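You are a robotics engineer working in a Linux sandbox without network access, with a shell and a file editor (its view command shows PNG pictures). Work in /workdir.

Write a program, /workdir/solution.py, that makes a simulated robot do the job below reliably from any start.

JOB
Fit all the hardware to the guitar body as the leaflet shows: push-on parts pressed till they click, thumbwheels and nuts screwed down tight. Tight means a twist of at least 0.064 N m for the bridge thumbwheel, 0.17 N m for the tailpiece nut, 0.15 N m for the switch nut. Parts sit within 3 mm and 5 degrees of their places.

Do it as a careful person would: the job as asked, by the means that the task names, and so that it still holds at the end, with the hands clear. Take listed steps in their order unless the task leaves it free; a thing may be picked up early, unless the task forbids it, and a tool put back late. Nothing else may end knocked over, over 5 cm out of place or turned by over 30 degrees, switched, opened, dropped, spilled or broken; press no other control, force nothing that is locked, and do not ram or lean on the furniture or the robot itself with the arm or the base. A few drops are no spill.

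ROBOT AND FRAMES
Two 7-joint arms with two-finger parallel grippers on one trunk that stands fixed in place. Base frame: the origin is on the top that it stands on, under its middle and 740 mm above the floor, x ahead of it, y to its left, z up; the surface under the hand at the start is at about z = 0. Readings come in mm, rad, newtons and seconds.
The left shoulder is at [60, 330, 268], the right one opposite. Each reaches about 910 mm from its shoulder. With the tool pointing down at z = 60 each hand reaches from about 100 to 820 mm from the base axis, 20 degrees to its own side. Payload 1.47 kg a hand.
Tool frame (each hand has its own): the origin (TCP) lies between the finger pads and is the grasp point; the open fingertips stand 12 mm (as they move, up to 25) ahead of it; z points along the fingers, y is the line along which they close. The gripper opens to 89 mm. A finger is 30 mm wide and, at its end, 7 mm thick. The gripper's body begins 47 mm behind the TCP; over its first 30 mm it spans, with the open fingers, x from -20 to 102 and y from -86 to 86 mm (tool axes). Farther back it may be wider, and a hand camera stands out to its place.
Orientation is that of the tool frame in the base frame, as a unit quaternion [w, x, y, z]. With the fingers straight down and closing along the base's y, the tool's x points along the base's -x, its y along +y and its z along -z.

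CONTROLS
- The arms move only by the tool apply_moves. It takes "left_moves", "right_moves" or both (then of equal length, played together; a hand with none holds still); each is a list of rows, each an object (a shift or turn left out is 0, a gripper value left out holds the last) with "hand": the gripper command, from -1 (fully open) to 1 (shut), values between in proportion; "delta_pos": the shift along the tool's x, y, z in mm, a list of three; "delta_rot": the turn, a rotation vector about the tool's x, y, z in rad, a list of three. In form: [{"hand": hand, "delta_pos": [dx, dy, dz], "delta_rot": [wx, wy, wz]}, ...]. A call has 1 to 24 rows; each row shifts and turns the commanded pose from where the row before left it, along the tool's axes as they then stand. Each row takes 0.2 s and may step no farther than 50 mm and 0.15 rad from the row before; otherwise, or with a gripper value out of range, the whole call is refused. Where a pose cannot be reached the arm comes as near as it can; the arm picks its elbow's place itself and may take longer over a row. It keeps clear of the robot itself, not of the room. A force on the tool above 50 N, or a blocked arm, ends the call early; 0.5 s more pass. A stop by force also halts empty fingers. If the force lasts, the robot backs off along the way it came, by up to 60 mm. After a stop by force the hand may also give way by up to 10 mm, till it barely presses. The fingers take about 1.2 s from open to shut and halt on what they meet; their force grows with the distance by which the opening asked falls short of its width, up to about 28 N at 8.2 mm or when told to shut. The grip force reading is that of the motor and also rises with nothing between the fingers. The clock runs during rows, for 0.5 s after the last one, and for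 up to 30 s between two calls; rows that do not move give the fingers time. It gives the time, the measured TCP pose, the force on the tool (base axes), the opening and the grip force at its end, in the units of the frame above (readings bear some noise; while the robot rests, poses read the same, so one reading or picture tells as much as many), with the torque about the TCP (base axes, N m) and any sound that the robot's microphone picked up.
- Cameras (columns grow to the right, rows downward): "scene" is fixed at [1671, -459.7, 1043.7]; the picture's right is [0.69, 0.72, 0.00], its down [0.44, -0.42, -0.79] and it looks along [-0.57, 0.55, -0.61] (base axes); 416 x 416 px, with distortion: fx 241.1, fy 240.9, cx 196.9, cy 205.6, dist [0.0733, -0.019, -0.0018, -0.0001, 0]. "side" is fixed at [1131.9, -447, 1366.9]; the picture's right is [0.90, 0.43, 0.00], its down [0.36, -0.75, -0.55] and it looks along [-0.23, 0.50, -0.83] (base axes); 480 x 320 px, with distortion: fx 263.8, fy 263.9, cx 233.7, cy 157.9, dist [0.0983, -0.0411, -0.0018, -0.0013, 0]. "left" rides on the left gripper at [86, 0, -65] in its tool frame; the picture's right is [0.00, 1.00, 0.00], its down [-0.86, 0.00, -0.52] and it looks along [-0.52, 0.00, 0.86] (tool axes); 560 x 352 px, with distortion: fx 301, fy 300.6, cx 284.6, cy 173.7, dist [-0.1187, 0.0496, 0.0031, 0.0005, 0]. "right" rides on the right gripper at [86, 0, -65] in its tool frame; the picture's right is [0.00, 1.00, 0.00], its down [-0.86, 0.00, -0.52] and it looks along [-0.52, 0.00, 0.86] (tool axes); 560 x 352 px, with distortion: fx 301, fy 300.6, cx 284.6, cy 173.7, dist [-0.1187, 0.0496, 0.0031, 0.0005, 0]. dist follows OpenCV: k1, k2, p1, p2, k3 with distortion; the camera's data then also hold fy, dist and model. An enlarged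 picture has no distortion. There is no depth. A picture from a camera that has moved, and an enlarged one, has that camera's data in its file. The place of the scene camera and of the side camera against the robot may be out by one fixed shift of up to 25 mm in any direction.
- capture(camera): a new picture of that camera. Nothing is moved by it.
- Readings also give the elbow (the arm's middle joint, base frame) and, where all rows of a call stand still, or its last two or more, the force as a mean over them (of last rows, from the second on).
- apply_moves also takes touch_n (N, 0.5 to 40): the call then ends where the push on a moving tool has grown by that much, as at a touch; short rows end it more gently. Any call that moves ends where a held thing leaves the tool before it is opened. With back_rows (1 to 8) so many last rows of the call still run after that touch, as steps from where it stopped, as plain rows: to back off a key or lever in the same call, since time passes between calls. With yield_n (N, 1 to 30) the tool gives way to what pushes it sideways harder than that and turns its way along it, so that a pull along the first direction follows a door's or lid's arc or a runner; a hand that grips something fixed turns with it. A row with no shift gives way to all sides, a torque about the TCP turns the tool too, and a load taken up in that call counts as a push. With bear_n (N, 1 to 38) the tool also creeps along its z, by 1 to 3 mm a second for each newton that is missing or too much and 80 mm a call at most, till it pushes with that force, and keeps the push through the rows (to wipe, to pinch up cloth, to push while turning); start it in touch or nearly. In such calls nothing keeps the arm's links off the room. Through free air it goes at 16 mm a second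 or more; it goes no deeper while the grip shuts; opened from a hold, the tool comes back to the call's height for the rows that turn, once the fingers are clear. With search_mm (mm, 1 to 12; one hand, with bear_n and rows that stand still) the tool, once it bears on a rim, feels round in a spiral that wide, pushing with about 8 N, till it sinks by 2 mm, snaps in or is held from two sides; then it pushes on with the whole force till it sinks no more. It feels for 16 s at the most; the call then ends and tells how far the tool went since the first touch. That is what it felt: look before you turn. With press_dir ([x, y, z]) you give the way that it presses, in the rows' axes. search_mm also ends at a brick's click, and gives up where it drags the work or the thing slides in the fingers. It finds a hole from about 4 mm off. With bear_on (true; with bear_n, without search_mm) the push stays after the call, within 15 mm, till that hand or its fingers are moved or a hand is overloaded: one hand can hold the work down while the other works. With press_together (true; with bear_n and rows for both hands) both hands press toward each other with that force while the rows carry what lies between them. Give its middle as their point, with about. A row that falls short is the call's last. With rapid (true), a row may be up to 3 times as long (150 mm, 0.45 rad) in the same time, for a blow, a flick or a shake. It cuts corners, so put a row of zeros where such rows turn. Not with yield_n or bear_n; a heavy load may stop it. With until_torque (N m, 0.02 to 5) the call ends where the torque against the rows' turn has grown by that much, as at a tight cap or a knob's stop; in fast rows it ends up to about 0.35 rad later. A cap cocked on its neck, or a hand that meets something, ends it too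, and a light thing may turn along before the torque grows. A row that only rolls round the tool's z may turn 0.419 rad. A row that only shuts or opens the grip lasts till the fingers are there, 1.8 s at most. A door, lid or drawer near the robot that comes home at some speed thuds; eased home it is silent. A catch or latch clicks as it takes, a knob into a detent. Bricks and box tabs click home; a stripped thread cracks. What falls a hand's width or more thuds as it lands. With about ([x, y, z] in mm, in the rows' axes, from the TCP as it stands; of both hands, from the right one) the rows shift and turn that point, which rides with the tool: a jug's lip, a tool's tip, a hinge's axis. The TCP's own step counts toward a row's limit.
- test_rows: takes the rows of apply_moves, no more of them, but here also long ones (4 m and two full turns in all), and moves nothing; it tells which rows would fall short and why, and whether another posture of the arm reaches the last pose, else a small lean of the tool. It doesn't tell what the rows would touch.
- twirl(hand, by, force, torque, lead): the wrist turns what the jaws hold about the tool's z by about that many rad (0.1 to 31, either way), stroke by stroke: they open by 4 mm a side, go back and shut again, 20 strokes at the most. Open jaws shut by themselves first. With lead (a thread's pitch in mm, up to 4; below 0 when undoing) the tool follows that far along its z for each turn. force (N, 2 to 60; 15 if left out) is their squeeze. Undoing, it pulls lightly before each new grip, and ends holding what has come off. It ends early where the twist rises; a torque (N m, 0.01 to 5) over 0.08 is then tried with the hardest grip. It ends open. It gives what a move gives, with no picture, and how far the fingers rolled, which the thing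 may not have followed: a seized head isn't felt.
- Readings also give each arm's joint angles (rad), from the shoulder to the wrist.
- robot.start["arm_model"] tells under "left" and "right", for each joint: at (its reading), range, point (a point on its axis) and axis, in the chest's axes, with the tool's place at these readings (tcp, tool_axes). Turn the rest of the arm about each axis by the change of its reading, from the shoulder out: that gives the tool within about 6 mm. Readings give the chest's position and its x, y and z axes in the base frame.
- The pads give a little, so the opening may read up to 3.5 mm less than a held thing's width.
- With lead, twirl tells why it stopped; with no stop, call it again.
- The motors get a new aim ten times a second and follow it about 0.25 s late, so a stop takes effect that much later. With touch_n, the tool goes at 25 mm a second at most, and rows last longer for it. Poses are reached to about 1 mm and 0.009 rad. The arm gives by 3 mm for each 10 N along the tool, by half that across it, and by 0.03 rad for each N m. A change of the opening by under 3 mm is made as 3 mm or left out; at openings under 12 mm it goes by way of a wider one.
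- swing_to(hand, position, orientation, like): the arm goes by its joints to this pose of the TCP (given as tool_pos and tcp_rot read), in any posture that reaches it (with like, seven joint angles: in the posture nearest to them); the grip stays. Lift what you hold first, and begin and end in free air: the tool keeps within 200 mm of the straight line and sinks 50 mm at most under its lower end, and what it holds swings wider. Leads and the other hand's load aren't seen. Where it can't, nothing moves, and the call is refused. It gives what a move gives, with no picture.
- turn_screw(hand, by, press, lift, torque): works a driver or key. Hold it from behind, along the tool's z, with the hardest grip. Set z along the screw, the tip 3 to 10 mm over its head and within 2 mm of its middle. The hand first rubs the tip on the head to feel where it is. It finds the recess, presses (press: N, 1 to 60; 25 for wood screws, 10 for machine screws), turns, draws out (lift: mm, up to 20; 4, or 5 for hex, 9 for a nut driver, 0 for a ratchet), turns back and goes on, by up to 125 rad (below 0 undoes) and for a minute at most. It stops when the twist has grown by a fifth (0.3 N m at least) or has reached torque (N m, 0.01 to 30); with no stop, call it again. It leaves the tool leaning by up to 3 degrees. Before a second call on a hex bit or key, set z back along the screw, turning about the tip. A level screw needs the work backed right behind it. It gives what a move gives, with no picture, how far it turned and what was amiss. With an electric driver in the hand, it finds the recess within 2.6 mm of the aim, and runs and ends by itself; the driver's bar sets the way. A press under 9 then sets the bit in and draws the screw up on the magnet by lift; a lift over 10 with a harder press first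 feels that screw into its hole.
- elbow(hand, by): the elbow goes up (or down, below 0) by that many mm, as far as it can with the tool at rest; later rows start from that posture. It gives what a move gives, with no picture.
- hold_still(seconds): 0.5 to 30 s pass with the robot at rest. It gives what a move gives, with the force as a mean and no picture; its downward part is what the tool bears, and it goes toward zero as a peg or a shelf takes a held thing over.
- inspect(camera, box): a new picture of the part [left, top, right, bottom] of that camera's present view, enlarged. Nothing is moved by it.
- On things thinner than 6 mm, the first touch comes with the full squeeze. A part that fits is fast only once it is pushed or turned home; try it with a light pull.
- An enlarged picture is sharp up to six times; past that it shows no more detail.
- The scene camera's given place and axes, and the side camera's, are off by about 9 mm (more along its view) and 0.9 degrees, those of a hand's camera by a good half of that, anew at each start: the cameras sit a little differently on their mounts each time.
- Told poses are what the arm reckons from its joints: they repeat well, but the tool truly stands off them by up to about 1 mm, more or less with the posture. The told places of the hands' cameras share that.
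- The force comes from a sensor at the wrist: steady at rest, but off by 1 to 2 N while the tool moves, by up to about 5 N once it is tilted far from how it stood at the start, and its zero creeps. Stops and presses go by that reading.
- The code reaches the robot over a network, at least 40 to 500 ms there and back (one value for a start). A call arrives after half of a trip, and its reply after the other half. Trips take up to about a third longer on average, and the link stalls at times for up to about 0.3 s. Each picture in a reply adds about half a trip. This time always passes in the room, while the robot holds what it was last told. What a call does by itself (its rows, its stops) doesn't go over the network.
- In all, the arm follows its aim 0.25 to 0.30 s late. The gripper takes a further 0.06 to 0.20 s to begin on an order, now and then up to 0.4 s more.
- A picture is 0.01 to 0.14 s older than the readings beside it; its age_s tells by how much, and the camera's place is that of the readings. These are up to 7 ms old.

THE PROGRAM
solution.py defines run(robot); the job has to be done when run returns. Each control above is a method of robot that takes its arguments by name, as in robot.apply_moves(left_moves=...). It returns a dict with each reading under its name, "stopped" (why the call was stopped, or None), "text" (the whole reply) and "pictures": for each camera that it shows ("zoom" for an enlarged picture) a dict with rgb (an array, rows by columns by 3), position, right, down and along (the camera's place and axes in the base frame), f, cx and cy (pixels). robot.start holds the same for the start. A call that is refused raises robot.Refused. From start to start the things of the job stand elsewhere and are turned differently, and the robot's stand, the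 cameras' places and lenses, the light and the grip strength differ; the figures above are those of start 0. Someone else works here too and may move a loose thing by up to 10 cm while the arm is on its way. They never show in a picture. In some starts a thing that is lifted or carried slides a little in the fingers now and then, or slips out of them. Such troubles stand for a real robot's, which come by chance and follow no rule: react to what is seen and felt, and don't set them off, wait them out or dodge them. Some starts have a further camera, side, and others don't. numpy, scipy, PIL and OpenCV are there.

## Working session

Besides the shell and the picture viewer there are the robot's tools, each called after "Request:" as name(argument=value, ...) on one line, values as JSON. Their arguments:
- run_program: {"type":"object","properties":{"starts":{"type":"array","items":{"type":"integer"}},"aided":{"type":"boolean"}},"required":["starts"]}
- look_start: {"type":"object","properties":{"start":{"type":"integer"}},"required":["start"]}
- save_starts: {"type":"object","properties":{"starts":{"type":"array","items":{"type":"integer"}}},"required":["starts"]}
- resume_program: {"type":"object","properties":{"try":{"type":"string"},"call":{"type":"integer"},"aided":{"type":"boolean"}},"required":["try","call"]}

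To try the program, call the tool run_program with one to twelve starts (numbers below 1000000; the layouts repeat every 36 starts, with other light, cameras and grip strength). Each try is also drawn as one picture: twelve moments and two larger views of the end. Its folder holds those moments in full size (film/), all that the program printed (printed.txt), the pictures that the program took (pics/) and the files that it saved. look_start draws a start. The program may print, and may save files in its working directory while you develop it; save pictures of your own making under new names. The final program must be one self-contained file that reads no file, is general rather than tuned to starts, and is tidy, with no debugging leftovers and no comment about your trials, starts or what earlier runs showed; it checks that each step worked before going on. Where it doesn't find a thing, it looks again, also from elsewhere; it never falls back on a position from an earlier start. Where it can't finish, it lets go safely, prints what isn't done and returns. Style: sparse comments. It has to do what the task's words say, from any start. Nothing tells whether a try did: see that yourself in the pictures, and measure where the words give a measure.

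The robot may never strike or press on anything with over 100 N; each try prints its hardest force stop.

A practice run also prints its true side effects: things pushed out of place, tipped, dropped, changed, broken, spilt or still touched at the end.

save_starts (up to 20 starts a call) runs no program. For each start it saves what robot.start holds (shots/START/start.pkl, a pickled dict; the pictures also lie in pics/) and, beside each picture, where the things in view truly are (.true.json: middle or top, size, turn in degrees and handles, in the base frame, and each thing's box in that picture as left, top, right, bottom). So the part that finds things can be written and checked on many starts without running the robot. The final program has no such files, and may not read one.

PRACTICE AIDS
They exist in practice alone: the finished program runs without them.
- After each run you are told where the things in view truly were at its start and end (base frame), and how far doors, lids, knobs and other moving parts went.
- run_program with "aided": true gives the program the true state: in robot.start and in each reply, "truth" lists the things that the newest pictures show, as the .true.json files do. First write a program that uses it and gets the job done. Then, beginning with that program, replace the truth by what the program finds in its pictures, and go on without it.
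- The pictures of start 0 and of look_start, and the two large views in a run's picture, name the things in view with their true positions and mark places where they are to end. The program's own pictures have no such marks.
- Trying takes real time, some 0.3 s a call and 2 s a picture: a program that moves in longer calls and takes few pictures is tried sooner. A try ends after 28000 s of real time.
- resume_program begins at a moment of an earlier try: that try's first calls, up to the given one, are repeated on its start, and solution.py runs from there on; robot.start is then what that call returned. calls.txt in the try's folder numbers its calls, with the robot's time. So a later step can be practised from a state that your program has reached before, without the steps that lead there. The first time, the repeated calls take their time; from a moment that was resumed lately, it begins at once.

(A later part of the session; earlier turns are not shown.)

```bash
cd /workdir; cat src/50_job.py
```

```text
# ---------------------------------------------------------------- the job

STATIONS = [(x, y) for y in (-360, 0, 360) for x in (410, 600)]
RELAY, STRIP = (-10, 80), (21, 0)  # bare places on the guitar's top where a part can be set down
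CLEAR, LOOSE = 88, 46  # the heights that clear everything on the guitar and beside it
GAP = 6.5  # how much wider than a part the fingers come down
AROUND = np.arange(24) * math.pi / 12
PROBES = raised(np.r_[[[0, 0]], circle(1.2, n=6)[[0, 3, 1, 4, 2, 5]], circle(2.3, n=9)], 0)


class Lost(Exception):
    pass


def grip_at(at, yaw, width, pitch=0.):
    """The tool's pose that has the fingertips at that point; their lower corner, if it is pitched."""
    R = down(yaw, pitch)
    return Pose(at - R @ [-15.5 * np.sign(pitch), 0, tip_depth(width)], R)


def lying_frame(kind, pose):
    """A level frame under a part that lies on its side, with x along its length."""
    along, middle = (pose.R[:, 0], kind.base / 2 * Z) if kind.period else (pose.R[:, 2], kind.middle)
    return flat(*pose(middle)[:2], kind.bottom(pose), heading(along))


def corner_grip(pose):
    """Takes the lying switch tip by the corner of the pads, so that pitching the hand stands it up."""
    return lying_frame(TIP, pose) @ grip_at([10, 0, 0.3], math.pi, TIP.width, -0.38)


def grips(kind, pose):
    """The width to close on, how far the fingers may stop short, and the ways to take the part, each with a cost."""
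    frame, width, hold, spare = pose, kind.width, kind.hold, 3.5 + max(0, -kind.hold)
    yaws, step = (0, math.pi) if kind.period or lying(pose) else AROUND, 11 if kind.period else 5.5
    if kind is GUARD:
        ways = [(x, math.pi) for x in (20, 26, 32, 38)] + [(x, 0) for x in (35, 41)]
        return width, spare, [((x - 20) / 15, pose @ grip_at([x, -5.7, hold], yaw, width, 0.42)) for x, yaw in ways]
    if kind is WASHER and upright(pose) and abs(pose.p[2] - PEG) > 4:  # level pads ride up over it, their corners don't
        return width, spare, [(0, pose @ grip_at(hold * Z, yaw, width, 0.3)) for yaw in yaws]
    if kind in PICKUPS and not upright(pose):
        frame, width, hold, spare = lying_frame(kind, pose) @ flat(0, 0, 0, math.pi / 2), 69, 8, 8
    elif kind in (TAILPIECE, BRIDGE) and lying(pose):
        frame, width, hold = lying_frame(kind, pose), kind.base, kind.width - 4
    elif not kind.period and lying(pose):
        frame, hold, spare = lying_frame(kind, pose), 2, max(3.5, width / 2 - 4)
    elif not upright(pose):
        frames = [flat(*pose(kind.middle)[:2], kind.bottom(pose), yaw) for yaw in yaws]
        return width, spare, [(0, frame @ grip_at([-19, 0, 1], 0, width, -0.3)) for frame in frames]
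    return width, spare, [(0.15 * i * i, frame @ grip_at(turn(yaw * Z) @ [i * step, 0, hold], yaw, width))
                          for yaw in yaws for i in (0, 1, -1, 2, -2)]


def clutter(view, kind, pose, width):
    """A measure of what else shows where the fingers of a grip would come down."""
    chart = Chart(view, pose(kind.middle), kind.radius + 45, pose(kind.middle)[2])
    own = cv2.fillConvexPoly(np.zeros(chart.edges.shape, np.uint8),
                             cv2.convexHull(chart.cast(pose(kind.points)).round().astype(np.int32)), 1)
    foreign = (chart.edges > 0.45) & (cv2.dilate(own, np.ones((5, 5))) == 0)
    points, strength = chart.grid[foreign], (chart.edges[foreign] - 0.45) / 0.5

    def measure(grip):
        x, y = np.abs((points - grip([0, 0, 20])) @ turn(heading(grip.R[:, 1]) * Z))[:, [1, 0]].T
        under = ((20 - x) / 4).clip(0, 1) * ((width / 2 + 21 - y) / 9).clip(0, 1) * (y > width / 2 - 2)
        return (strength * under).sum() / 40

    return measure


def clash(points, tool, *widths):
    """How deep the points would stand in the fingers at these openings."""
    points = tool.inverse()(points)
    return max((1.5 - (points @ planes[:, :3].T + planes[:, 3]).max(1)).max(initial=0)
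               for planes in (finger(side, width) for side in (1, -1) for width in widths))


class Job:
    def __init__(self, robot):
        self.robot = robot
        self.hands = Hand(robot, 'right'), Hand(robot, 'left')
        self.guitar, self.fitted, self.doubts = None, [], []
        self.first, self.patches, self.hint = {}, [], None
        self.emptied, self.doubted, self.shunned, self.snags = [], [], [], []

    def use(self, hand):
        for other in self.hands:
            if other is not hand:
                other.park()
        return hand

    def hand_for(self, point, then=None):
        """The hand that reaches the point best; if both do, the one that reaches `then` best."""
        able = [hand for hand in self.hands if hand.reaches(point) and point[1] * hand.side > -140]
        goal = then if then is not None and able else point
        return self.use(min(able or self.hands, key=lambda hand: distance(hand.shoulder, goal)))

    # ---- looking

    def begin(self):
        for hand in self.hands:
            hand.park()
        for hand in self.hands:
            for attempt in range(3):
                if attempt or self.guitar is None:
                    self.guitar = rough_guitar([View(self.robot.capture(camera='scene')['pictures']['scene'])])
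                guitar = calibrate(self.use(hand), self.guitar(TOP * Z))
                if guitar:
                    self.guitar = guitar
                    break
            else:
                raise Lost('the guitar body was not found')
            for station in STATIONS:
                if self.hands[station[1] > 0] is hand:
                    self.patches += self.scan(station) * (station[1] != 0)

    def scan(self, station, shift=0, pitch=0.45):
        """The patches in two pictures round the station."""
        hand, middle, patches = self.use(self.hands[station[1] > 0]), np.add([*station, 4], [shift, 2 * shift, 0]), []
        hand.travel(hand.facing(middle, down(math.pi, pitch), 400))
        for centre in middle + np.outer([-105, 105], Y):
            view = self.covered(hand.zoom(centre + raised(oblong(250, 300), 0), 3), hand, self.fitted)
            first = self.first.setdefault(tuple(centre), view)
            for spot in (centre[:2] + [x, y] for x in (-55, 55) for y in (-105, 0, 105)):
                levels = self.levels([*spot, 0], 50)
                patches += [Patch(view, first, np.r_[spot, z]) for z in (8, TOP) if z in levels]
        return patches

    def find_guitar(self, hand):
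        for yaw in (0, -0.7, 0.7):
            centre = self.guitar(TOP * Z)
            self.use(hand).travel(hand.facing(centre, down(math.pi + yaw, 0.45), 400))
            view = self.covered(hand.look(), hand, [])
            pose, support = align(GUITAR, [view], rough_guitar([view]), [15, 15, 0, 0, 0, 5], (24, 16, 10, 6, 3))
            note('find guitar', pose.p, round(support, 2))
            if support > 0.45:
                self.guitar = pose
                return
        raise Lost('the guitar body is not to be seen')

    def covered(self, view, hand, seats):
        view.covers = view.covers + [(self.guitar @ seat.pose, seat.kind.planes, 1.5) for seat in seats]
        if hand.load:
            view.covers.append((hand.pose @ hand.held, hand.load.planes, 2.5))
        return view

    def sight_guitar(self, hand, views, seats):
        """The guitar's pose as this arm reckons it from where it stands, or None if it isn't where it was."""
        views = [self.covered(copy.copy(view), hand, seats) for view in views]
        moved, _ = align(GUITAR, views[:1], self.guitar, [5, 5, 0, 0, 0, 2], (24, 12, 6))
        pose, support = max((align(GUITAR, views, start, [2, 2, 0.3, 0, 0, 1], (8, 4, 3))
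                             for start in (moved, self.guitar)), key=lambda f: f[1])
        note('guitar', pose.p, round(math.degrees(heading(pose.R[:, 0])), 2), 'support', round(support, 2))
        if support > 0.5:
            self.guitar = flat(*pose.p[:2], 0, heading(pose.R[:, 0]))
            return pose

    def sight_load(self, hand, view):
        """Checks how the part sits in the fingers."""
        kind, axes = hand.load, turn((heading(hand.pose.R[:, 1]) - math.pi / 2) * Z)
        pose, spin = hand.pose @ hand.held, 2 * (kind is GUARD)

        def best(starts, spread, reaches):
            return max((align(kind.shape, [view], pose.nudged(np.r_[axes @ [x, 0, z], axes @ [0, pitch, 0]]),
                              spread, reaches, axes) for x, z, pitch in starts), key=lambda f: f[1])

        sunk, support = best([(0, 0, 0), (0, -5, 0)], [0.25, 1, 4, 0, 0.3, spin], (12, 6, 3))
        swung, better = best([(x, z, pitch) for x, z in ((0, 0), (0, -5), (5, 0), (-5, 0)) for pitch in (0, 20, -20)],
                             [4, 1, 4, 0, 8, spin], (20, 10, 5, 3))
        note('held', *[x for q, s in ((sunk, support), (swung, better)) for x in ((q.p - pose.p) @ hand.pose.R, round(turn_vector(q.R @ pose.R.T) @ hand.pose.R[:, 1], 2), round(s, 2))])
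        moved = apart(swung, sunk) > 3 and better > support + (0.05 if kind.period else 0.12)
        hand.held = hand.pose.inverse() @ (swung if moved else sunk)
        if max(support, better) < 0.4:
            raise Trouble(f'the {kind.name} does not sit well in the fingers')

    def inside(self, point):
        """How far the point is within the guitar's outline."""
        return cv2.pointPolygonTest(BODY.astype(np.float32), self.guitar.inverse()(point)[:2].tolist(), True)

    def levels(self, point, margin):
        """The heights at which something may lie near the point."""
        inside = self.inside(point)
        return BENCH_LEVELS * (inside < margin) + GUITAR_LEVELS * (inside > -margin)

    def free(self, kind, point):
        """Whether a loose part of that kind may be at this point."""
        local = self.guitar.inverse()(point)
        taken = [seat.pose.p for seat in self.fitted if seat.kind in [kind] + lookalikes(kind)]
        return (point[0] < 720 and abs(point[1]) < 600 and (point[0] > 320 or abs(point[1]) > 230)
                and all(distance(local[:2], place[:2]) > 9 for place in taken))

    def leads(self, kind):
        """Places to look at, the likeliest first, with the ways that the part may lie there and guesses at it."""
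        hint, self.hint = self.hint, None
        if hint is not None:
            yield hint, kind.rolls, []
            for station in sorted(STATIONS, key=lambda station: distance(station, hint[:2]))[:3]:
                yield from self.ranked(kind, self.scan(station), kind.rolls, [], 2, 0.7)
        yield from self.ranked(kind, self.patches, (0, 90) if kind in (TIP, BRIDGE) else (0,), self.emptied, 6)
        for shift, pitch in ((0, 0.45), (-15, 0.25), (20, 0.1)):
            self.find_guitar(self.hands[0])
            self.patches = [patch for station in STATIONS for patch in self.scan(station, shift, pitch)]
            self.emptied = []
            yield from self.ranked(kind, self.patches, kind.rolls, [], 8)

    def ranked(self, kind, patches, rolls, passed, count, least=0.33):
        def near(spot, others):
            return sum(distance(spot[:2], other[:2]) < 15 for other in others)

        doubted, chosen = [spot for other, spot in self.doubted if other is kind], []
        found = [(merit - 0.15 * near(pose(kind.middle), doubted), pose, eye)
                 for merit, pose, eye in sightings(kind, patches, rolls)]
        for merit, pose, eye in sorted(found, key=lambda f: -f[0]):
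            spot = pose(kind.middle) - kind.middle
            if merit > least and len(chosen) < count and self.free(kind, spot) and not near(spot, passed + chosen):
                chosen.append(spot)
                note('lead', kind.name, spot, round(merit, 2))
                yield spot, rolls, [slid(kind, pose, eye, level) for level in self.levels(spot, 35)]

    def find(self, seat):
        for spot, rolls, guesses in self.leads(seat.kind):
            found = self.examine(seat, spot, rolls, guesses)
            if found:
                return found
            self.doubted.append((seat.kind, spot))
        raise Lost(f'no loose {seat.kind.name} is to be seen')

    def examine(self, seat, spot, rolls, guesses):
        """Looks at the spot from above and from a slant; gives the hand, the part's pose and the view from above."""
        kind, hand = seat.kind, self.hand_for(spot, self.guitar(seat.pose.p))
        hand.travel(hand.facing(spot, down(hand.azimuth(spot) + math.pi, 0.45), 260 + 1.2 * max(0, 420 - spot[0])))
        above = hand.zoom(spot + raised(circle(kind.radius + 40), 0), 0)
        masked = self.covered(copy.copy(above), hand, self.fitted)
        overhang = [(washer, WASHER.planes, 1.) for washer in washer_near(above, kind, spot)]
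        masked.covers += overhang
        rated = [found for found in candidates(kind, masked, spot, 25, rolls, guesses) if self.free(kind, found[1].p)]
        note('above', [(round(m, 2), p(kind.middle).round()) for m, p in rated[:3]])
        guesses = []
        for merit, pose in rated:
            if merit > max(0.3, rated[0][0] - 0.25) and not any(alike(pose, guess) for guess in guesses):
                guesses.append(pose)
        for _ in range(2):
            if not guesses:
                break
            middle = guesses[0](kind.middle)
            here = [guess for guess in guesses if distance(guess(kind.middle)[:2], middle[:2]) < 10]
            guesses = [guess for guess in guesses if guess not in here]
            grip, width, _ = self.choose_grip(hand, kind, here[0], above)
            hand.open_to(width + 10)
            hand.travel(hand.eased(Pose([*middle[:2], CLEAR + 26], plumb(grip))))
            slanted = self.covered(hand.zoom(middle + raised(circle(kind.radius + 15), 0), 0), hand, self.fitted)
            slanted.covers += overhang
            pose = identify(kind, [masked, slanted], here[:6], self.levels(middle, 20))
            if pose:
                return hand, pose, above

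    # ---- handling

    def obstacles(self, kind, pose, view):
        """Points of what is known to stand near the part."""
        known = [self.guitar(SOLID)] + [(self.guitar @ seat.pose)(seat.kind.shape.P) for seat in self.fitted]
        known += [washer(WASHER.shape.P) for washer in washer_near(view, kind, pose.p)]
        known = np.concatenate(known + [snag + raised(circle(2.5), 1) for snag in self.snags])
        return known[np.linalg.norm(known - pose.p, axis=1) < 90]

    def choose_grip(self, hand, kind, pose, view):
        width, spare, ways = grips(kind, pose)
        bare = any(distance(pose(kind.middle), self.guitar([*spot, TOP + 7])) < 22 for spot in (RELAY, STRIP))
        if bare and kind is TIP and lying(pose):
            ways.append((-3, corner_grip(pose)))
        crowding, known = clutter(view, kind, pose, width), self.obstacles(kind, pose, view)

        def cost(way):
            own, grip = way
            onward = 0 if upright(pose) else self.stand(hand, kind, pose, grip.inverse() @ pose)[0]
            failed = sum(math.exp(-(apart(grip, other) / 25) ** 2) for other in self.shunned)
< truncated lines 278-321 >
...e.R[:, 1]
            hand.go(hand.pose.shifted(17 * away + 0.3 * Z), step=2, touch_n=15)
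        else:
            known = self.obstacles(kind, pose, view)
            rays = (top - known[known[:, 2] > kind.bottom(pose) + 2]) * [1, 1, 0]
            away = unit((rays / (np.linalg.norm(rays, axis=1, keepdims=True) + 5) ** 5).sum(0))
            tool = min((grip_at(top + turn(yaw * Z) @ [x, y, 0], yaw, 0)
                        for yaw in AROUND for x in (0, 7, -7, 14, -14) for y in (0, 5, -5)),
                       key=lambda tool: clash(known, tool, 0) + hand.strain(tool) + distance(tool.p[:2], top[:2]) / 10)
            hand.rise(CLEAR + 20 - hand.pose.p[2])
            hand.shut()
            hand.glide(Pose([*tool.p[:2], hand.pose.p[2]], tool.R))
            if hand.feel(tool.shifted(-4 * Z), 3):
                hand.bear(5)
                hand.go(hand.pose.shifted(15 * away), step=2)
                note('dragged', away, hand.force)
            hand.rise(CLEAR + 26 - hand.pose.p[2])
        self.hint = self.hint + 10 * away

    def carry(self, hand, goal):
        """Lifts the part clear and takes it to above the tool's pose `goal`."""
        def above(tool):
            return tool.shifted((CLEAR - hand.load.bottom(tool @ hand.held)) * Z)

        if distance(hand.pose.R[2], goal.R[2]) > 0.5:  # it travels upright and leans only when it is there
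            for tool in (hand.pose, Pose(hand.pose.p, plumb(hand.pose)), Pose(goal.p, plumb(goal)), goal):
                hand.glide(above(tool).shifted(20 * Z))
        else:
            hand.glide(above(hand.pose))
        hand.glide(above(goal))
        if abs(hand.width - hand.span) > 4:
            raise Trouble(f'the {hand.load.name} slipped from the fingers')

    def stand(self, hand, kind, pose, held):
        """The best way to set a part down on the guitar's top, as its cost and the tool's pose.

        One on its head is tipped onto its side; one on its side till it will fall on its foot, or else
        turned for a better grip."""
        if kind.period and abs(held.R[1, 0]) < 0.7:
            spot, yaw, roll = (STRIP, math.pi / 2, 0.7 * np.sign(pose.R[2, 1])) if lying(pose) else (RELAY, 0, 0)
            ways = [(0, self.guitar @ flat(*spot, TOP, yaw + half) @ kind.resting(roll)) for half in (0, math.pi)]
        else:
            axis = unit(held.R[:, 2] * [1, 0, 1])
            held = Pose(held(kind.middle) - axis * kind.height / 2, np.c_[Y, np.cross(axis, Y), axis])
            rolls = {0: 0, 0.55: 20 if kind is TIP else 0.5, math.pi / 2: 3, 1.8: 4, 2: 4.5}
            ways = [(cost, self.guitar @ flat(*RELAY, TOP, yaw) @ kind.resting(way * roll))
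                    for roll, cost in rolls.items() for way in (1, -1) for yaw in AROUND]
        tips, rated = raised(oblong(31, 1), tip_depth(kind.width)), []
        for cost, rest in ways:
            tool = rest @ held.inverse()
            if tool.R[2, 2] < 0 and -0.5 < tool.R[2, 0] < 0.89:
                cost += hand.strain(corner_grip(rest)) if kind is TIP and lying(rest) else 0
                rated.append((cost + hand.strain(tool) + max(0, TOP - tool(tips)[:, 2].min()) / 5, tool))
        return min(rated, key=lambda r: r[0], default=(99, None))

    def set_down(self, hand):
        kind, pose = hand.load, hand.pose @ hand.held
        tool = self.stand(hand, kind, pose, hand.held)[1]
        if not tool:
            raise Trouble(f'the {kind.name} cannot be set down as it is held')
        self.carry(hand, tool)
        if not self.sight_guitar(hand, [hand.look()], self.fitted):
            self.find_guitar(hand)
        tool = self.stand(hand, kind, pose, hand.held)[1]
        if apart(hand.pose, Pose([*tool.p[:2], hand.pose.p[2]], tool.R)) > 8:
            self.carry(hand, tool)
        hand.go(tool.shifted(12 * Z))
        hand.feel(tool.shifted(-3 * Z))
        hand.bear(0.5)
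        note('set down', kind.bottom(hand.pose @ hand.held))
        self.hint = np.r_[(hand.pose @ hand.held)(kind.middle)[:2], TOP]
        self.release(hand)
        hand.go(hand.pose.shifted(-22 * hand.pose.R[:, 2] * (kind.period > 0 and lying(pose))), step=4)
        hand.rise(CLEAR + 35 - hand.pose.p[2])

    def release(self, hand):
        hand.open_to(hand.width + 7)
        hand.load = None

    def placing(self, hand, seat):
        """The seat's pose in the guitar's frame, turned as suits the hand."""
        back = hand.held.inverse()
        spots = [seat.pose @ flat(0, 0, 0, yaw) for yaw in np.arange(0, 6.2, seat.kind.period or math.pi / 12)]
        return min(spots, key=lambda spot: hand.strain(self.guitar @ spot @ back))

    def can_fit(self, hand, seat):
        tool = self.guitar @ self.placing(hand, seat) @ hand.held.inverse()
        nearer = hand.side * self.guitar(seat.pose.p)[1] >= 0
        lean = {TIP: 1.35, GUARD: 0.6, WASHER: 0.6}.get(seat.kind, 0.3)
        slack = 45 if nearer or seat.kind is GUARD else -10
        return -tool.R[2, 2] > math.cos(lean) and hand.stretch(tool) < REACH + slack

    def fetch(self, seat):
        """Gets the part into a hand that can fit it, by way of the guitar's top if need be."""
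        for _ in range(4):
            hand, pose, view = self.find(seat)
            self.pick(hand, seat.kind, pose, view)
            if self.can_fit(hand, seat):
                return hand
            self.set_down(hand)
        raise Trouble(f'no grip on the {seat.kind.name} suits its place')

    # ---- fitting

    def insert(self, hand, seat):
        """Puts the held part onto its post; gives the seat's pose as this arm reckons it."""
        kind, spot, guitar = seat.kind, self.placing(hand, seat), self.guitar

        def tool(z):
            return guitar @ spot.shifted((z - seat.home) * Z) @ hand.held.inverse()

        for _ in range(4):
            self.carry(hand, tool(CLEAR))
            both = np.r_[(hand.pose @ hand.held)(kind.points), (guitar @ spot)(kind.points)]
            views = [hand.look(), hand.zoom(both, 10)]
            self.sight_load(hand, views[1])
            if not self.can_fit(hand, seat):
                raise Trouble(f'the {kind.name} has turned in the fingers')
            guitar = self.sight_guitar(hand, views, self.fitted)
            if not guitar:
                self.find_guitar(hand)
                guitar = self.guitar
            if apart(hand.pose, tool(CLEAR)) > 15:
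                continue
            if self.probe(hand, seat, tool(0), guitar.p[2]):
                return guitar @ spot
        raise Trouble(f'the {kind.name} does not go onto its post')

    def probe(self, hand, seat, base, level):
        """Feels round till the part sinks onto its post. The tool's pose `base` puts it at the guitar's `level`."""
        def height():
            return seat.kind.bottom(hand.pose @ hand.held) - level

        def lower(offset):
            hand.go(hand.pose.shifted(max(0, top + 2 - height()) * Z), base.shifted(offset + (top + 3) * Z))
            hand.feel(base.shifted(offset + (seat.home - 2) * Z))
            note('probe', offset[:2], 'off', ((hand.pose.p - base.p) @ turn(heading(hand.pose.R[:, 1]) * Z - math.pi / 2 * Z))[:2] * [-1, 1], 'proud', round(height() - seat.rests, 1))

        top, goal, hand.heard = seat.meets, seat.rests + 2, False
        hand.go(base.shifted((top + 9) * Z))
        if top - seat.rests < 6:  # it sinks so little that the post's top has to be felt first
            lower(4 * base.R[:, 1])
            hand.bear(0)
            if seat.kind is TIP:  # what it hangs lower than it seemed, it is farther along the line of sight
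                sight = hand.pose(hand.held.p) - hand.pose(CAMERA.p)
                base = base.shifted(np.clip(height() - top, -3, 5) * (sight / sight[2] - Z))
            top, goal = max(top, height()), height() - 1.5
        for offset in PROBES:
            lower(offset)
            before = math.inf
            while goal - 0.5 < height() < before - 1 and not hand.heard:
                before = height()
                hand.bear(6)
                if goal - 0.5 < height() < before - 1:
                    hand.bear(0)
                    hand.feel(hand.pose.shifted((seat.home - 2 - height()) * Z))
                note('  eased', round(height() - seat.rests, 1))
            hand.bear(0)
            if abs(hand.width - hand.span) > 4:
                raise Trouble(f'the {seat.kind.name} slipped from the fingers')
            if height() < max(goal, (2 * seat.rests + seat.meets) / 3) or hand.heard:
                return True
        return False

    def screw(self, hand, seat, place, proud):
        """Turns the part down till the twist is reached."""
        kind = seat.kind

        def effort(yaw):
            return hand.strain(Pose(place.p, down(yaw))) + apart(hand.pose, Pose(hand.pose.p, down(yaw))) / 200

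        yaw = min(np.arange(0, 6.2, 0.1), key=effort)
        grip = grip_at(place.p + (proud + kind.hold) * Z, yaw, kind.width)
        hand.open_to(kind.width + 7)
        hand.glide(grip.shifted(max(0, hand.pose.p[2] - grip.p[2]) * Z))
        hand.feel(grip, 3)
        hand.shut()
        if abs(hand.width - kind.width) > 4:
            return False
        hand.bear(4)
        left = 2 * math.pi * (proud + 2.5)
        while left > 1:
            reply = self.robot.twirl(hand=hand.name, by=min(left, 25), force=20, torque=seat.torque, lead=1)
            stopped = hand.read(reply)
            if stopped:
                return 'torque' in stopped
            left -= max(1, reply['fingers rolled'])
        return False

    def press(self, hand, seat, place, proud):
        """Pushes the part home with the fingertips; gives whether it clicked, if it is to, and how proud it feels."""
        kind = seat.kind
        gap = {RING: 42, WASHER: 17}.get(kind, 0)
        yaws = heading(place.R[:, 0]) + np.arange(0, 6.2, math.pi if kind.period else math.pi / 12)
        tool = min((grip_at(place(kind.height * Z), yaw, gap) for yaw in yaws), key=hand.strain)
        hand.glide(tool.shifted(max(proud + 15, hand.pose.p[2] - tool.p[2]) * Z))
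        hand.open_to(gap)
        hand.go(tool.shifted((proud + 5) * Z))
        if not hand.feel(tool.shifted(-4 * Z)):
            return False, math.inf
        for force in (13, 23, 33, 42) if seat.clicks else (9,):
            hand.bear(force)
            if hand.heard:
                break
        note('pressed', force, 'heard', hand.heard, 'proud', round(hand.pose.p[2] - tool.p[2], 1))
        hand.bear(0)
        return hand.heard or not seat.clicks, hand.pose.p[2] - tool.p[2]

    def withdraw(self, hand, seat):
        hand.rise(max(CLEAR + 26, seat.rests + seat.kind.height + 50) - hand.pose.p[2])

    def check(self, hand, seat):
        """The seat's pose and how far the part stands proud of it, as seen; None if the part isn't there."""
        self.withdraw(hand, seat)
        hand.open_to(60)
        view = hand.look()
        guitar = self.sight_guitar(hand, [view], self.fitted + [seat])
        if not guitar:
            self.find_guitar(hand)
            guitar, view = self.guitar, hand.zoom((self.guitar @ seat.pose)(seat.kind.points), 20)
        place = guitar @ seat.pose
        if seat.kind is RING:
            self.covered(view, hand, [s for s in self.fitted if s.kind is not RING])
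        pose, support = max((align(seat.kind.shape, [view], place.shifted(z * Z), [0.1, 0.1, 3, 0, 0, 0], (6, 3))
                             for z in (0, 4, 8)), key=lambda f: f[1])
        note('check', 'proud', (pose.p - place.p), 'support', round(support, 2), 'colour', round(seat.kind.likeness([view], pose), 2))
        return (place, pose.p[2] - place.p[2]) if support > 0.45 else None

    def fit_part(self, seat):
        hand = self.fetch(seat)
        place = self.insert(hand, seat)
        proud, heard = seat.kind.bottom(hand.pose @ hand.held) - place.p[2], hand.heard
        self.release(hand)
        self.hint = np.r_[place.p[:2], TOP]
        for _ in range(3):
            felt = math.inf
            if seat.torque:
                if not hand.reaches(place.p, 70):  # far across, the upper arm would sink onto the leaflet's stand
                    hand, place = self.change_hands(hand, seat, place)
                fast = self.screw(hand, seat, place, max(0, proud))
            elif not seat.clicks and proud < 2:
                fast = True
            else:
                if not hand.reaches(place.p):
                    hand, place = self.change_hands(hand, seat, place)
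                self.withdraw(hand, seat)
                hand.heard = heard
                fast, felt = self.press(hand, seat, place, max(0, proud))
                heard = hand.heard
            seen = self.check(hand, seat)
            if not seen and not (fast and (seat.torque or seat.clicks)):
                raise Trouble(f'the {seat.kind.name} is not on its place')
            place, proud = seen or (place, 0)
            if fast and min(proud, felt + 1) < 2.5:
                break
        else:
            self.doubts.append(f'the {seat.kind.name} may not be fully home')
        self.fitted.append(seat)
        self.hint, self.shunned = None, []

    def change_hands(self, hand, seat, place):
        """Brings the nearer hand over the seat; gives it, and the seat's pose as its arm reckons it."""
        if hand.side * place.p[1] < 0:
            self.withdraw(hand, seat)
            hand = self.hand_for(place.p)
            hand.travel(Pose([*place.p[:2], CLEAR + 26], down(hand.azimuth(place.p) + math.pi)))
            place = (self.check(hand, seat) or [place])[0]
        return hand, place

    def recover(self):
        """Leaves both hands empty and clear."""
        for hand in self.hands:
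            if hand.load and abs(hand.width - hand.span) < 4:
                try:
                    self.set_down(hand)
                except Trouble as trouble:
                    print(f'Letting go: {trouble}.')
            if hand.load:
                point = (hand.pose @ hand.held).p
                self.hint, hand.load = np.r_[point[:2], TOP if self.inside(point) > 0 else 4], None
            if hand.pose.p[2] < CLEAR + 26:
                hand.open_to(hand.width + 7)
                hand.rise(CLEAR + 26 - hand.pose.p[2])

    def work(self, seats):
        self.begin()
        for seat in seats:
            note('==', seat.kind.name, seat.pose.p)
            for attempt in range(14):
                try:
                    self.fit_part(seat)
                    break
                except Trouble as trouble:
                    print(f'Trying again: {trouble}.')
                    self.recover()
                if attempt % 5 == 4 and self.hint is not None:
                    self.doubted += [(seat.kind, self.hint)] * 2
                    self.hint = None
            else:
                raise Lost(f'the {seat.kind.name} could not be fitted')
```

```bash
cd /workdir; sed -n 270,325p src/50_job.py; cat tmp/t7.py; cat dev/drop.py; cat dev/main.py; cat mk.sh
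```

```text
        if bare and kind is TIP and lying(pose):
            ways.append((-3, corner_grip(pose)))
        crowding, known = clutter(view, kind, pose, width), self.obstacles(kind, pose, view)

        def cost(way):
            own, grip = way
            onward = 0 if upright(pose) else self.stand(hand, kind, pose, grip.inverse() @ pose)[0]
            failed = sum(math.exp(-(apart(grip, other) / 25) ** 2) for other in self.shunned)
            obstacles = 0 if bare else crowding(grip) + 2 * clash(known, grip, width, width + GAP)
            return own + obstacles + hand.strain(grip) + onward * (own >= 0) + 2 * failed

        best = min(ways, key=cost)
        note('grip', 'own', round(best[0], 2), 'crowd', round(crowding(best[1]), 2), 'clash', round(clash(known, best[1], width, width + GAP), 2), 'strain', round(hand.strain(best[1]), 2), 'roll', round(hand.roll(best[1]), 2))
        return best[1], width, spare

    def pick(self, hand, kind, pose, view):
        grip, width, spare = self.choose_grip(hand, kind, pose, view)
        self.hint = pose(kind.middle) - kind.middle
        self.shunned += [grip, grip @ flat(0, 0, 0, math.pi)]
        if hand.stretch(grip) > REACH + 45:
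            raise Trouble(f'the {kind.name} is hard to reach')
        hand.open_to(width + GAP)
        hand.glide(Pose([*grip.p[:2], max(hand.pose.p[2], grip.p[2] + 30)], grip.R))
        if self.inside(grip.p) < -60:
            hand.go(Pose([*grip.p[:2], max(LOOSE + 28, grip.p[2] + 15)], grip.R))
        if hand.feel(grip, 3):
            hand.bear(0)
            if hand.pose.p[2] - grip.p[2] > spare:
                self.draw_clear(hand, kind, pose, view)
                raise Trouble(f'something is in the way of the fingers at the {kind.name}')
            if kind is WASHER:
                hand.bear(7)
            else:
                hand.rise(0.5 + tip_depth(width) - tip_depth(hand.width))
        hand.shut()
        if not -4.5 < hand.width - width < 5:
            raise Trouble(f'the {kind.name} was not gripped')
        reached = grip @ Pose(grip.inverse()(hand.pose.p) * [1, 0, 1])
        hand.load, hand.span, hand.held = kind, hand.width, reached.inverse() @ pose
        self.shunned, self.snags = self.shunned[:-2], []
        self.emptied += [self.hint] * (self.inside(pose.p) < 0)
        for washer in washer_near(view, kind, pose.p):
            away = min((pose(kind.shape.P) - washer.p) * [1, 1, 0], key=np.linalg.norm)
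            note('overhang', away)
            hand.go(hand.pose.shifted(unit(away) * max(0, WASHER.radius + 5 - np.linalg.norm(away)) + 0.5 * Z), step=3)

    def draw_clear(self, hand, kind, pose, view):
        """Moves the part away from what a finger stands on: with that finger if it reaches it, else from above."""
        self.snags.append(hand.contact())
        top = np.r_[pose(kind.middle)[:2], pose(kind.points)[:, 2].max()]
        if self.snags[-1][2] < top[2] - 2:
            away = np.sign((top - self.snags[-1]) @ hand.pose.R[:, 1]) * hand.pose.R[:, 1]
            hand.go(hand.pose.shifted(17 * away + 0.3 * Z), step=2, touch_n=15)
        else:
            known = self.obstacles(kind, pose, view)
            rays = (top - known[known[:, 2] > kind.bottom(pose) + 2]) * [1, 1, 0]
exec(open('/workdir/dev/off.py').read())
note=lambda *a: print(*a)
def ex(run,a,b,kind,spot,levels,rolls=None):
    L={p['n']:p for p in load(run)}; A,B=view(L[a]),view(L[b]); spot=np.array(spot,float)
    t=time.time()
    over=[(w,WASHER.planes,1.) for w in washer_near(A,kind,spot)]; A.covers+=over; B.covers+=over
    rated=candidates(kind,A,spot,25,rolls or kind.rolls)
    print([(round(m,2),p(kind.middle).round(),round(math.degrees(math.acos(np.clip(p.R[2,2],-1,1))))) for m,p in rated[:5]], round(time.time()-t,1))
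    g=[]
    for m,p in rated:
        if m>max(.3,rated[0][0]-.25) and not any(alike(p,q) for q in g): g.append(p)
    here=[q for q in g if distance(q(kind.middle)[:2],g[0](kind.middle)[:2])<10]
    p=identify(kind,[A,B],here[:6],levels); print(len(here), round(time.time()-t,1)); return p,A,B
if __name__=='__main__':
    ex('035_start188',402,406,NUT,[429.5,160.85,2.4],(0,8,18,26,42,50))
    ex('035_start171',117,121,WHEEL,[539.5,216,8],(0,8,18))
    ex('035_start171',230,237,WHEEL,[418.8,239,17],(0,8,18))
    ex('035_start188',263,267,NUT,[441,-74,42],(26,42,50))
    ex('034_start160',415,419,WHEEL,[532,131,33],(26,42,50))

import itertools, random
FUSE = [None]
_rows = Hand.rows
def _drop_rows(s, rows, **o):
    if s.load and FUSE[0] is not None and not o and all('delta_rot' in r for r in rows):
        k = FUSE[0]
        if k < len(rows):
            rows = [dict(r) for r in rows[:k + 3]]
            rows[k]['hand'] = float(np.clip(1 - (s.width + 12) / 44.5, -1, 1))
            FUSE[0] = None
            _rows(s, rows); s.shut()
            note('DROPPED', s.load.name, s.pose.p)
            return 'forced drop'
        FUSE[0] = k - len(rows)
    return _rows(s, rows, **o)
Hand.rows = _drop_rows
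_Job4 = Job
class Job(_Job4):
    armed = False
    def carry(s, hand, goal):
        if s.armed:
            s.armed = False
            n = 3 + math.ceil(distance(hand.pose.p[:2], goal.p[:2]) / 39)
            FUSE[0] = s.rng.randrange(max(1, int(n * LATE)), n - 1) if n > 4 else 1
        try: _Job4.carry(s, hand, goal)
        finally: FUSE[0] = None
    def leads(s, kind):
        return itertools.islice(_Job4.leads(s, kind), 13)
    def work(s, seats):
        s.rng = random.Random(int(s.robot.start['pictures']['scene']['rgb'].sum()))
        s.begin(); out = []
        for seat in [seats[i] for i in ONLY] if ONLY else seats:
            note('==', seat.kind.name, seat.pose.p)
            s.armed, n0, res = True, s.robot.n, 'FAIL'
            for attempt in range(7):
                try:
                    s.fit_part(seat); res = 'ok'; break
                except Trouble as t:
                    note('trouble', t); s.recover()
                except Lost as t:
                    note('lost', t); res = 'LOST'; s.recover(); break
            s.hint = None
            note('RESULT', seat.kind.name, res, attempt, n0, s.robot.n - n0); dump()
            if res != 'ok': out.append(f'{seat.kind.name} {res} #{n0}')
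        builtins.print(out, s.doubts)
        s.fitted, s.doubts = list(LEAFLET), []

import traceback
_Job, _run = Job, run
class Job(_Job):
    def __init__(s, robot):
        _Job.__init__(s, robot); HANDS.update({h.name: h for h in s.hands})
    def work(s, seats):
        _Job.work(s, [seats[i] for i in ONLY] if ONLY else seats)
def run(robot):
    spy = Spy(robot, VERBOSE)
    try: _run(spy)
    except Exception: print(traceback.format_exc())
    finally: dump()
#!/bin/bash
# mk.sh 'python settings' [dev files]: dev build; mk.sh alone: final build
cd /workdir
if [ $# -eq 0 ]; then cat src/*.py | grep -v '^ *note(' > solution.py
else S="$1"; shift; (cat src/*.py dev/spy.py; echo "ONLY=None; VERBOSE=True"; echo "$S"; cat dev/main.py "$@") > solution.py; fi
python3 -m py_compile solution.py
```

```bash
cd /workdir; cat src/10_vision.py
```

```text
import copy
import functools
import math

import cv2
import numpy as np
from scipy import ndimage
from scipy.interpolate import CubicSpline
from scipy.optimize import least_squares
from scipy.spatial import ConvexHull
from scipy.spatial.transform import Rotation

X, Y, Z = np.eye(3)


# ---------------------------------------------------------------- geometry

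def turn(vector):
    return cv2.Rodrigues(np.asarray(vector, float))[0]


def turn_vector(R):
    return Rotation.from_matrix(R).as_rotvec()


def unit(v):
    v = np.asarray(v, float)
    return v / np.maximum(np.linalg.norm(v, axis=-1, keepdims=True), 1e-9)


def wrap(angle, period=2 * math.pi):
    return (angle + period / 2) % period - period / 2


def heading(v):
    return math.atan2(v[1], v[0])


def distance(a, b):
    return float(np.linalg.norm(np.subtract(a, b)))


class Pose:
    def __init__(self, p=(0, 0, 0), R=np.eye(3)):
        self.p, self.R = np.array(p, float), np.array(R, float)

    def __call__(self, points):
        return np.asarray(points, float) @ self.R.T + self.p

    def __matmul__(self, other):
        return Pose(self(other.p), self.R @ other.R)

    def inverse(self):
        return Pose(-self.p @ self.R, self.R.T)

    def shifted(self, by):
        return Pose(self.p + by, self.R)

    def nudged(self, x):
        """Shifted by x[:3] mm and turned by x[3:] hundredths of a radian."""
        return Pose(self.p + x[:3], turn(np.asarray(x[3:6]) / 100) @ self.R)


def flat(x, y, z=0., yaw=0.):
    return Pose([x, y, z], turn(yaw * Z))


def circle(r, at=(0, 0), n=28):
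    a = np.arange(n) * 2 * math.pi / n
    return np.c_[np.cos(a), np.sin(a)] * r + at


def oblong(w, h, r=0., at=(0, 0)):
    corners = np.array([[1, 1], [-1, 1], [-1, -1], [1, -1]]) * [w / 2 - r, h / 2 - r]
    if not r:
        return corners + at
    a = np.linspace(0, math.pi / 2, 6) + np.arange(4)[:, None] * math.pi / 2
    points = (corners[:, None] + r * np.stack([np.cos(a), np.sin(a)], -1)).reshape(-1, 2)
    return points[np.linalg.norm(points - np.roll(points, 1, 0), axis=1) > 1e-6] + at


def curve(knots, n, closed=True):
    knots = np.reshape(knots, (-1, 2)).astype(float)
    if closed:
        knots = np.r_[knots, knots[:1]]
    s = np.r_[0, np.cumsum(np.linalg.norm(np.diff(knots, axis=0), axis=1))]
    spline = CubicSpline(s, knots, bc_type='periodic' if closed else 'natural')
    return spline(np.linspace(0, s[-1], n, endpoint=not closed))


def raised(outline, z):
    return np.c_[outline, np.full(len(outline), float(z))]


def prism(outline, low, high):
    return np.r_[raised(outline, low), raised(outline, high)]


def lathe(*profile, at=(0, 0)):
    return np.concatenate([raised(circle(r, at), z) for r, z in profile])


def faces(points):
    return np.unique(ConvexHull(points).equations.round(6), axis=0)


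def hidden(points, eye, planes, margin=-0.05):
    """Whether the convex body with these planes stands between the points and the eye."""
    start = points @ planes[:, :3].T + planes[:, 3] - margin
    slope = (eye - points) @ planes[:, :3].T
    t = -start / np.where(np.abs(slope) < 1e-9, 1e-9, slope)
    return np.where(slope < 0, t, 0).max(1).clip(0) < np.where(slope >= 0, t, 1).min(1).clip(None, 1)


class Shape:
    """The edges of convex solids and of lines drawn on faces, as points with tangents."""

    def __init__(self, solids=(), loops=(), rims=(), step=1.5, keep=None):
        self.planes, edges = [], []
        for points in solids:
            hull = ConvexHull(points)
            normal = hull.equations[:, :3]
            self.planes.append(faces(points))
            for i, corners in enumerate(hull.simplices):
                for k, j in enumerate(hull.neighbors[i]):
                    bend = normal[i] @ normal[j]
                    if j > i and bend < 0.9999:
                        edges.append((*points[np.delete(corners, k)], normal[i], normal[j], bend < 0.87, 1))
        for loop in loops:
            normal = unit(np.cross(loop - loop[0], np.roll(loop, -1, 0) - loop[0]).sum(0))
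            weight = 2 if np.ptp(loop, axis=0).max() < 20 else 1
            edges += [(a, b, normal, normal, True, weight) for a, b in zip(loop, np.roll(loop, -1, 0))]
        for rim in rims:
            edges += [(a, b, Z, unit(np.cross(b - a, Z)), False, 1) for a, b in zip(rim, rim[1:])]
        rows = []
        for a, b, n1, n2, sharp, weight in edges:
            length = distance(a, b)
            n = max(1, round(length / step))
            for s in (np.arange(n) + 0.5) / n:
                rows.append(np.r_[a + s * (b - a), (b - a) / length, n1, n2, sharp, weight * min(1, length / step)])
        rows = np.array([r for r in rows if keep is None or keep(r[:3])])
        self.P, self.T, self.N1, self.N2 = np.split(rows[:, :12], 4, axis=1)
        self.sharp, self.weight = rows[:, 12] > 0, rows[:, 13]

    def visible(self, eye):
        f1, f2 = (((eye - self.P) * n).sum(1) > 0 for n in (self.N1, self.N2))
        index = np.flatnonzero(np.where(self.sharp, f1 | f2, f1 ^ f2))
        for planes in self.planes:
            index = index[~hidden(self.P[index], eye, planes)]
        return index


# ---------------------------------------------------------------- pictures

class View:
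    """A picture; `mount` is the camera's true pose in the frame that the robot tells for it."""

    def __init__(self, picture, mount=Pose(), covers=(), white=1.):
        u, _, vt = np.linalg.svd(np.array([picture[k] for k in ('right', 'down', 'along')], float).T)
        self.told = Pose(picture['position'], u @ vt)
        self.camera = self.told @ mount
        self.rgb = cv2.GaussianBlur((picture['rgb'] / white).astype(np.float32), (0, 0), 0.8)
        self.f = np.array([picture['f'], picture.get('fy', picture['f'])])
        self.c = np.array([picture['cx'], picture['cy']])
        self.k = np.array(picture.get('dist', np.zeros(5)), float)
        self.size = np.array(self.rgb.shape[1::-1])
        self.grey = np.median(self.rgb[::4, ::4].mean(2))
        self.covers = list(covers)

    def project(self, points, camera=None):
        camera = camera or self.camera
        d = (np.asarray(points, float) - camera.p) @ camera.R
        xy = d[..., :2] / np.maximum(d[..., 2:], 1.)
        if self.k.any():
            x, y = np.moveaxis(xy.clip(-2, 2), -1, 0)
            k1, k2, p1, p2, k3 = self.k
            r2 = x * x + y * y
            g = 1 + r2 * (k1 + r2 * (k2 + r2 * k3))
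            xy = np.stack([x * g + 2 * p1 * x * y + p2 * (r2 + 2 * x * x),
                           y * g + p1 * (r2 + 2 * y * y) + 2 * p2 * x * y], -1)
        return xy * self.f + self.c

    def pixels(self, uv, image=None):
        image = self.rgb if image is None else image
        grid = np.asarray(uv, np.float32).reshape(len(uv), -1, 2)
        values = cv2.remap(image, grid, None, cv2.INTER_LINEAR, borderMode=cv2.BORDER_REPLICATE)
        return values.reshape(np.shape(uv)[:-1] + image.shape[2:])

    def colours(self, points):
        return self.pixels(self.project(points))

    def shows(self, points, border=3):
        uv = self.project(points)
        ok = ((uv > border) & (uv < self.size - 1 - border)).all(-1)
        for pose, planes, margin in self.covers:
            back = pose.inverse()
            ok[ok] = ~hidden(back(points[ok]), back(self.camera.p), planes, margin)
        return ok

    def share(self, shape, pose):
        """How much of the shape's edges is in plain view."""
        return self.shows(pose(shape.P[shape.visible(pose.inverse()(self.camera.p))])).mean()

    def scale(self, point):
        """Pixels to the millimetre at that point."""
        return self.f[0] / max(20., (point - self.camera.p) @ self.camera.R[:, 2])


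def edge_peaks(view, uv, normal, reach):
    """Offsets and strengths of the colour edges that cross each normal within `reach` pixels."""
    steps = np.arange(-reach - 2, reach + 3)
    along = normal[:, ::-1] * [1, -1]
    line = uv[:, None] + steps[:, None] * normal[:, None]
    profile = sum(view.pixels(line + s * along[:, None]) for s in (-1.5, 0, 1.5)) / 3
    g = np.linalg.norm(profile[:, 2:] - profile[:, :-2], axis=2) / np.sqrt(profile[:, 1:-1].mean(2) / 100 + 0.25)
    a, b, c = g[:, :-2], g[:, 1:-1], g[:, 2:]
    peak = (b > a) & (b >= c)
    offset = steps[2:-2] + np.where(peak, 0.5 * (a - c) / np.minimum(a - 2 * b + c, -1e-6), 0)
    return offset, peak * b ** 2 / (b ** 2 + 64) * np.sqrt(b / (b.max(1, keepdims=True) + 1e-6))


def backing(normal, weight, borne):
    """The share of the edges that a picture bears out; little if those all run one way, like a board's."""
    found, modelled = (normal.T * weight * borne) @ normal, (normal.T * weight) @ normal + np.eye(2) / 2
    return math.sqrt(max(0, np.linalg.det(found) / np.linalg.det(modelled)))


def fit(sights, x0, spread, reaches):
    """Moves the parameters x till modelled edges lie on the pictures' edges.

    A sight is (view, shape, place), where place(x) gives the poses of the shape and of the
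    camera. Returns x and, for each sight, the share of its edges that the picture bears out."""
    x, free = np.array(x0, float), np.flatnonzero(spread)
    prior = 1 / np.asarray(spread, float)[free] ** 2
    support = np.zeros(len(sights))
    for reach in reaches:
        blocks = []
        for number, (view, shape, place) in enumerate(sights):
            pose, view.camera = place(x)
            index = shape.visible(pose.inverse()(view.camera.p))
            index = index[view.shows(pose(shape.P[index]))]
            if len(index) < 5:
                continue
            P = shape.P[index]
            uv = view.project(pose(P))
            normal = unit(view.project(pose(P + 0.1 * shape.T[index])) - uv)[:, ::-1] * [1, -1]
            J = np.zeros((len(P), len(free)))
            for column, i in enumerate(free):
                moved, camera = place(x + 0.01 * (np.arange(len(x)) == i))
                J[:, column] = ((view.project(moved(P), camera) - uv) * normal).sum(1) / 0.01
            peaks = edge_peaks(view, uv, normal, reach)
            blocks.append((J, *peaks, normal, shape.weight[index], np.full(len(P), number)))
        if not blocks:
            break
        J, offset, strength, normal, weight, owner = (np.concatenate(b) for b in zip(*blocks))
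        dx = np.zeros(len(free))
        for sigma in np.geomspace(reach / 2, max(0.8, reach / 6), 6):
            w = strength * np.exp(-0.5 * ((offset - (J @ dx)[:, None]) / sigma) ** 2)
            total = w.sum(1)
            target = (w * offset).sum(1) / (total + 1e-12)
            w = weight * total / (total + 0.15) / (sigma ** 2 + 1)
            dx = np.linalg.solve(J.T @ (w[:, None] * J) + np.diag(prior),
                                 J.T @ (w * target) - prior * (x - x0)[free])
        x[free] += dx
        borne = (strength * np.exp(-0.5 * ((offset - (J @ dx)[:, None]) / 1.5) ** 2)).max(1)
        support = np.array([backing(normal[mine], weight[mine], borne[mine]) for mine in owner == np.c_[:len(sights)]])
    for view, _, place in sights:
        view.camera = place(x)[1]
    return x, support


def align(shape, views, pose, spread, reaches=(12, 6, 3), axes=np.eye(3)):
    """The pose near the given one that suits the views best, and the support for it.

    `spread` tells how far it may shift along the axes and turn about them."""
    def moved(x):
        return pose.nudged(np.r_[axes @ x[:3], axes @ x[3:]])

    sights = [(v, shape, lambda x, camera=v.camera: (moved(x), camera)) for v in views]
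    x, support = fit(sights, np.zeros(6), spread, reaches)
    return moved(x), float(support.mean())
```

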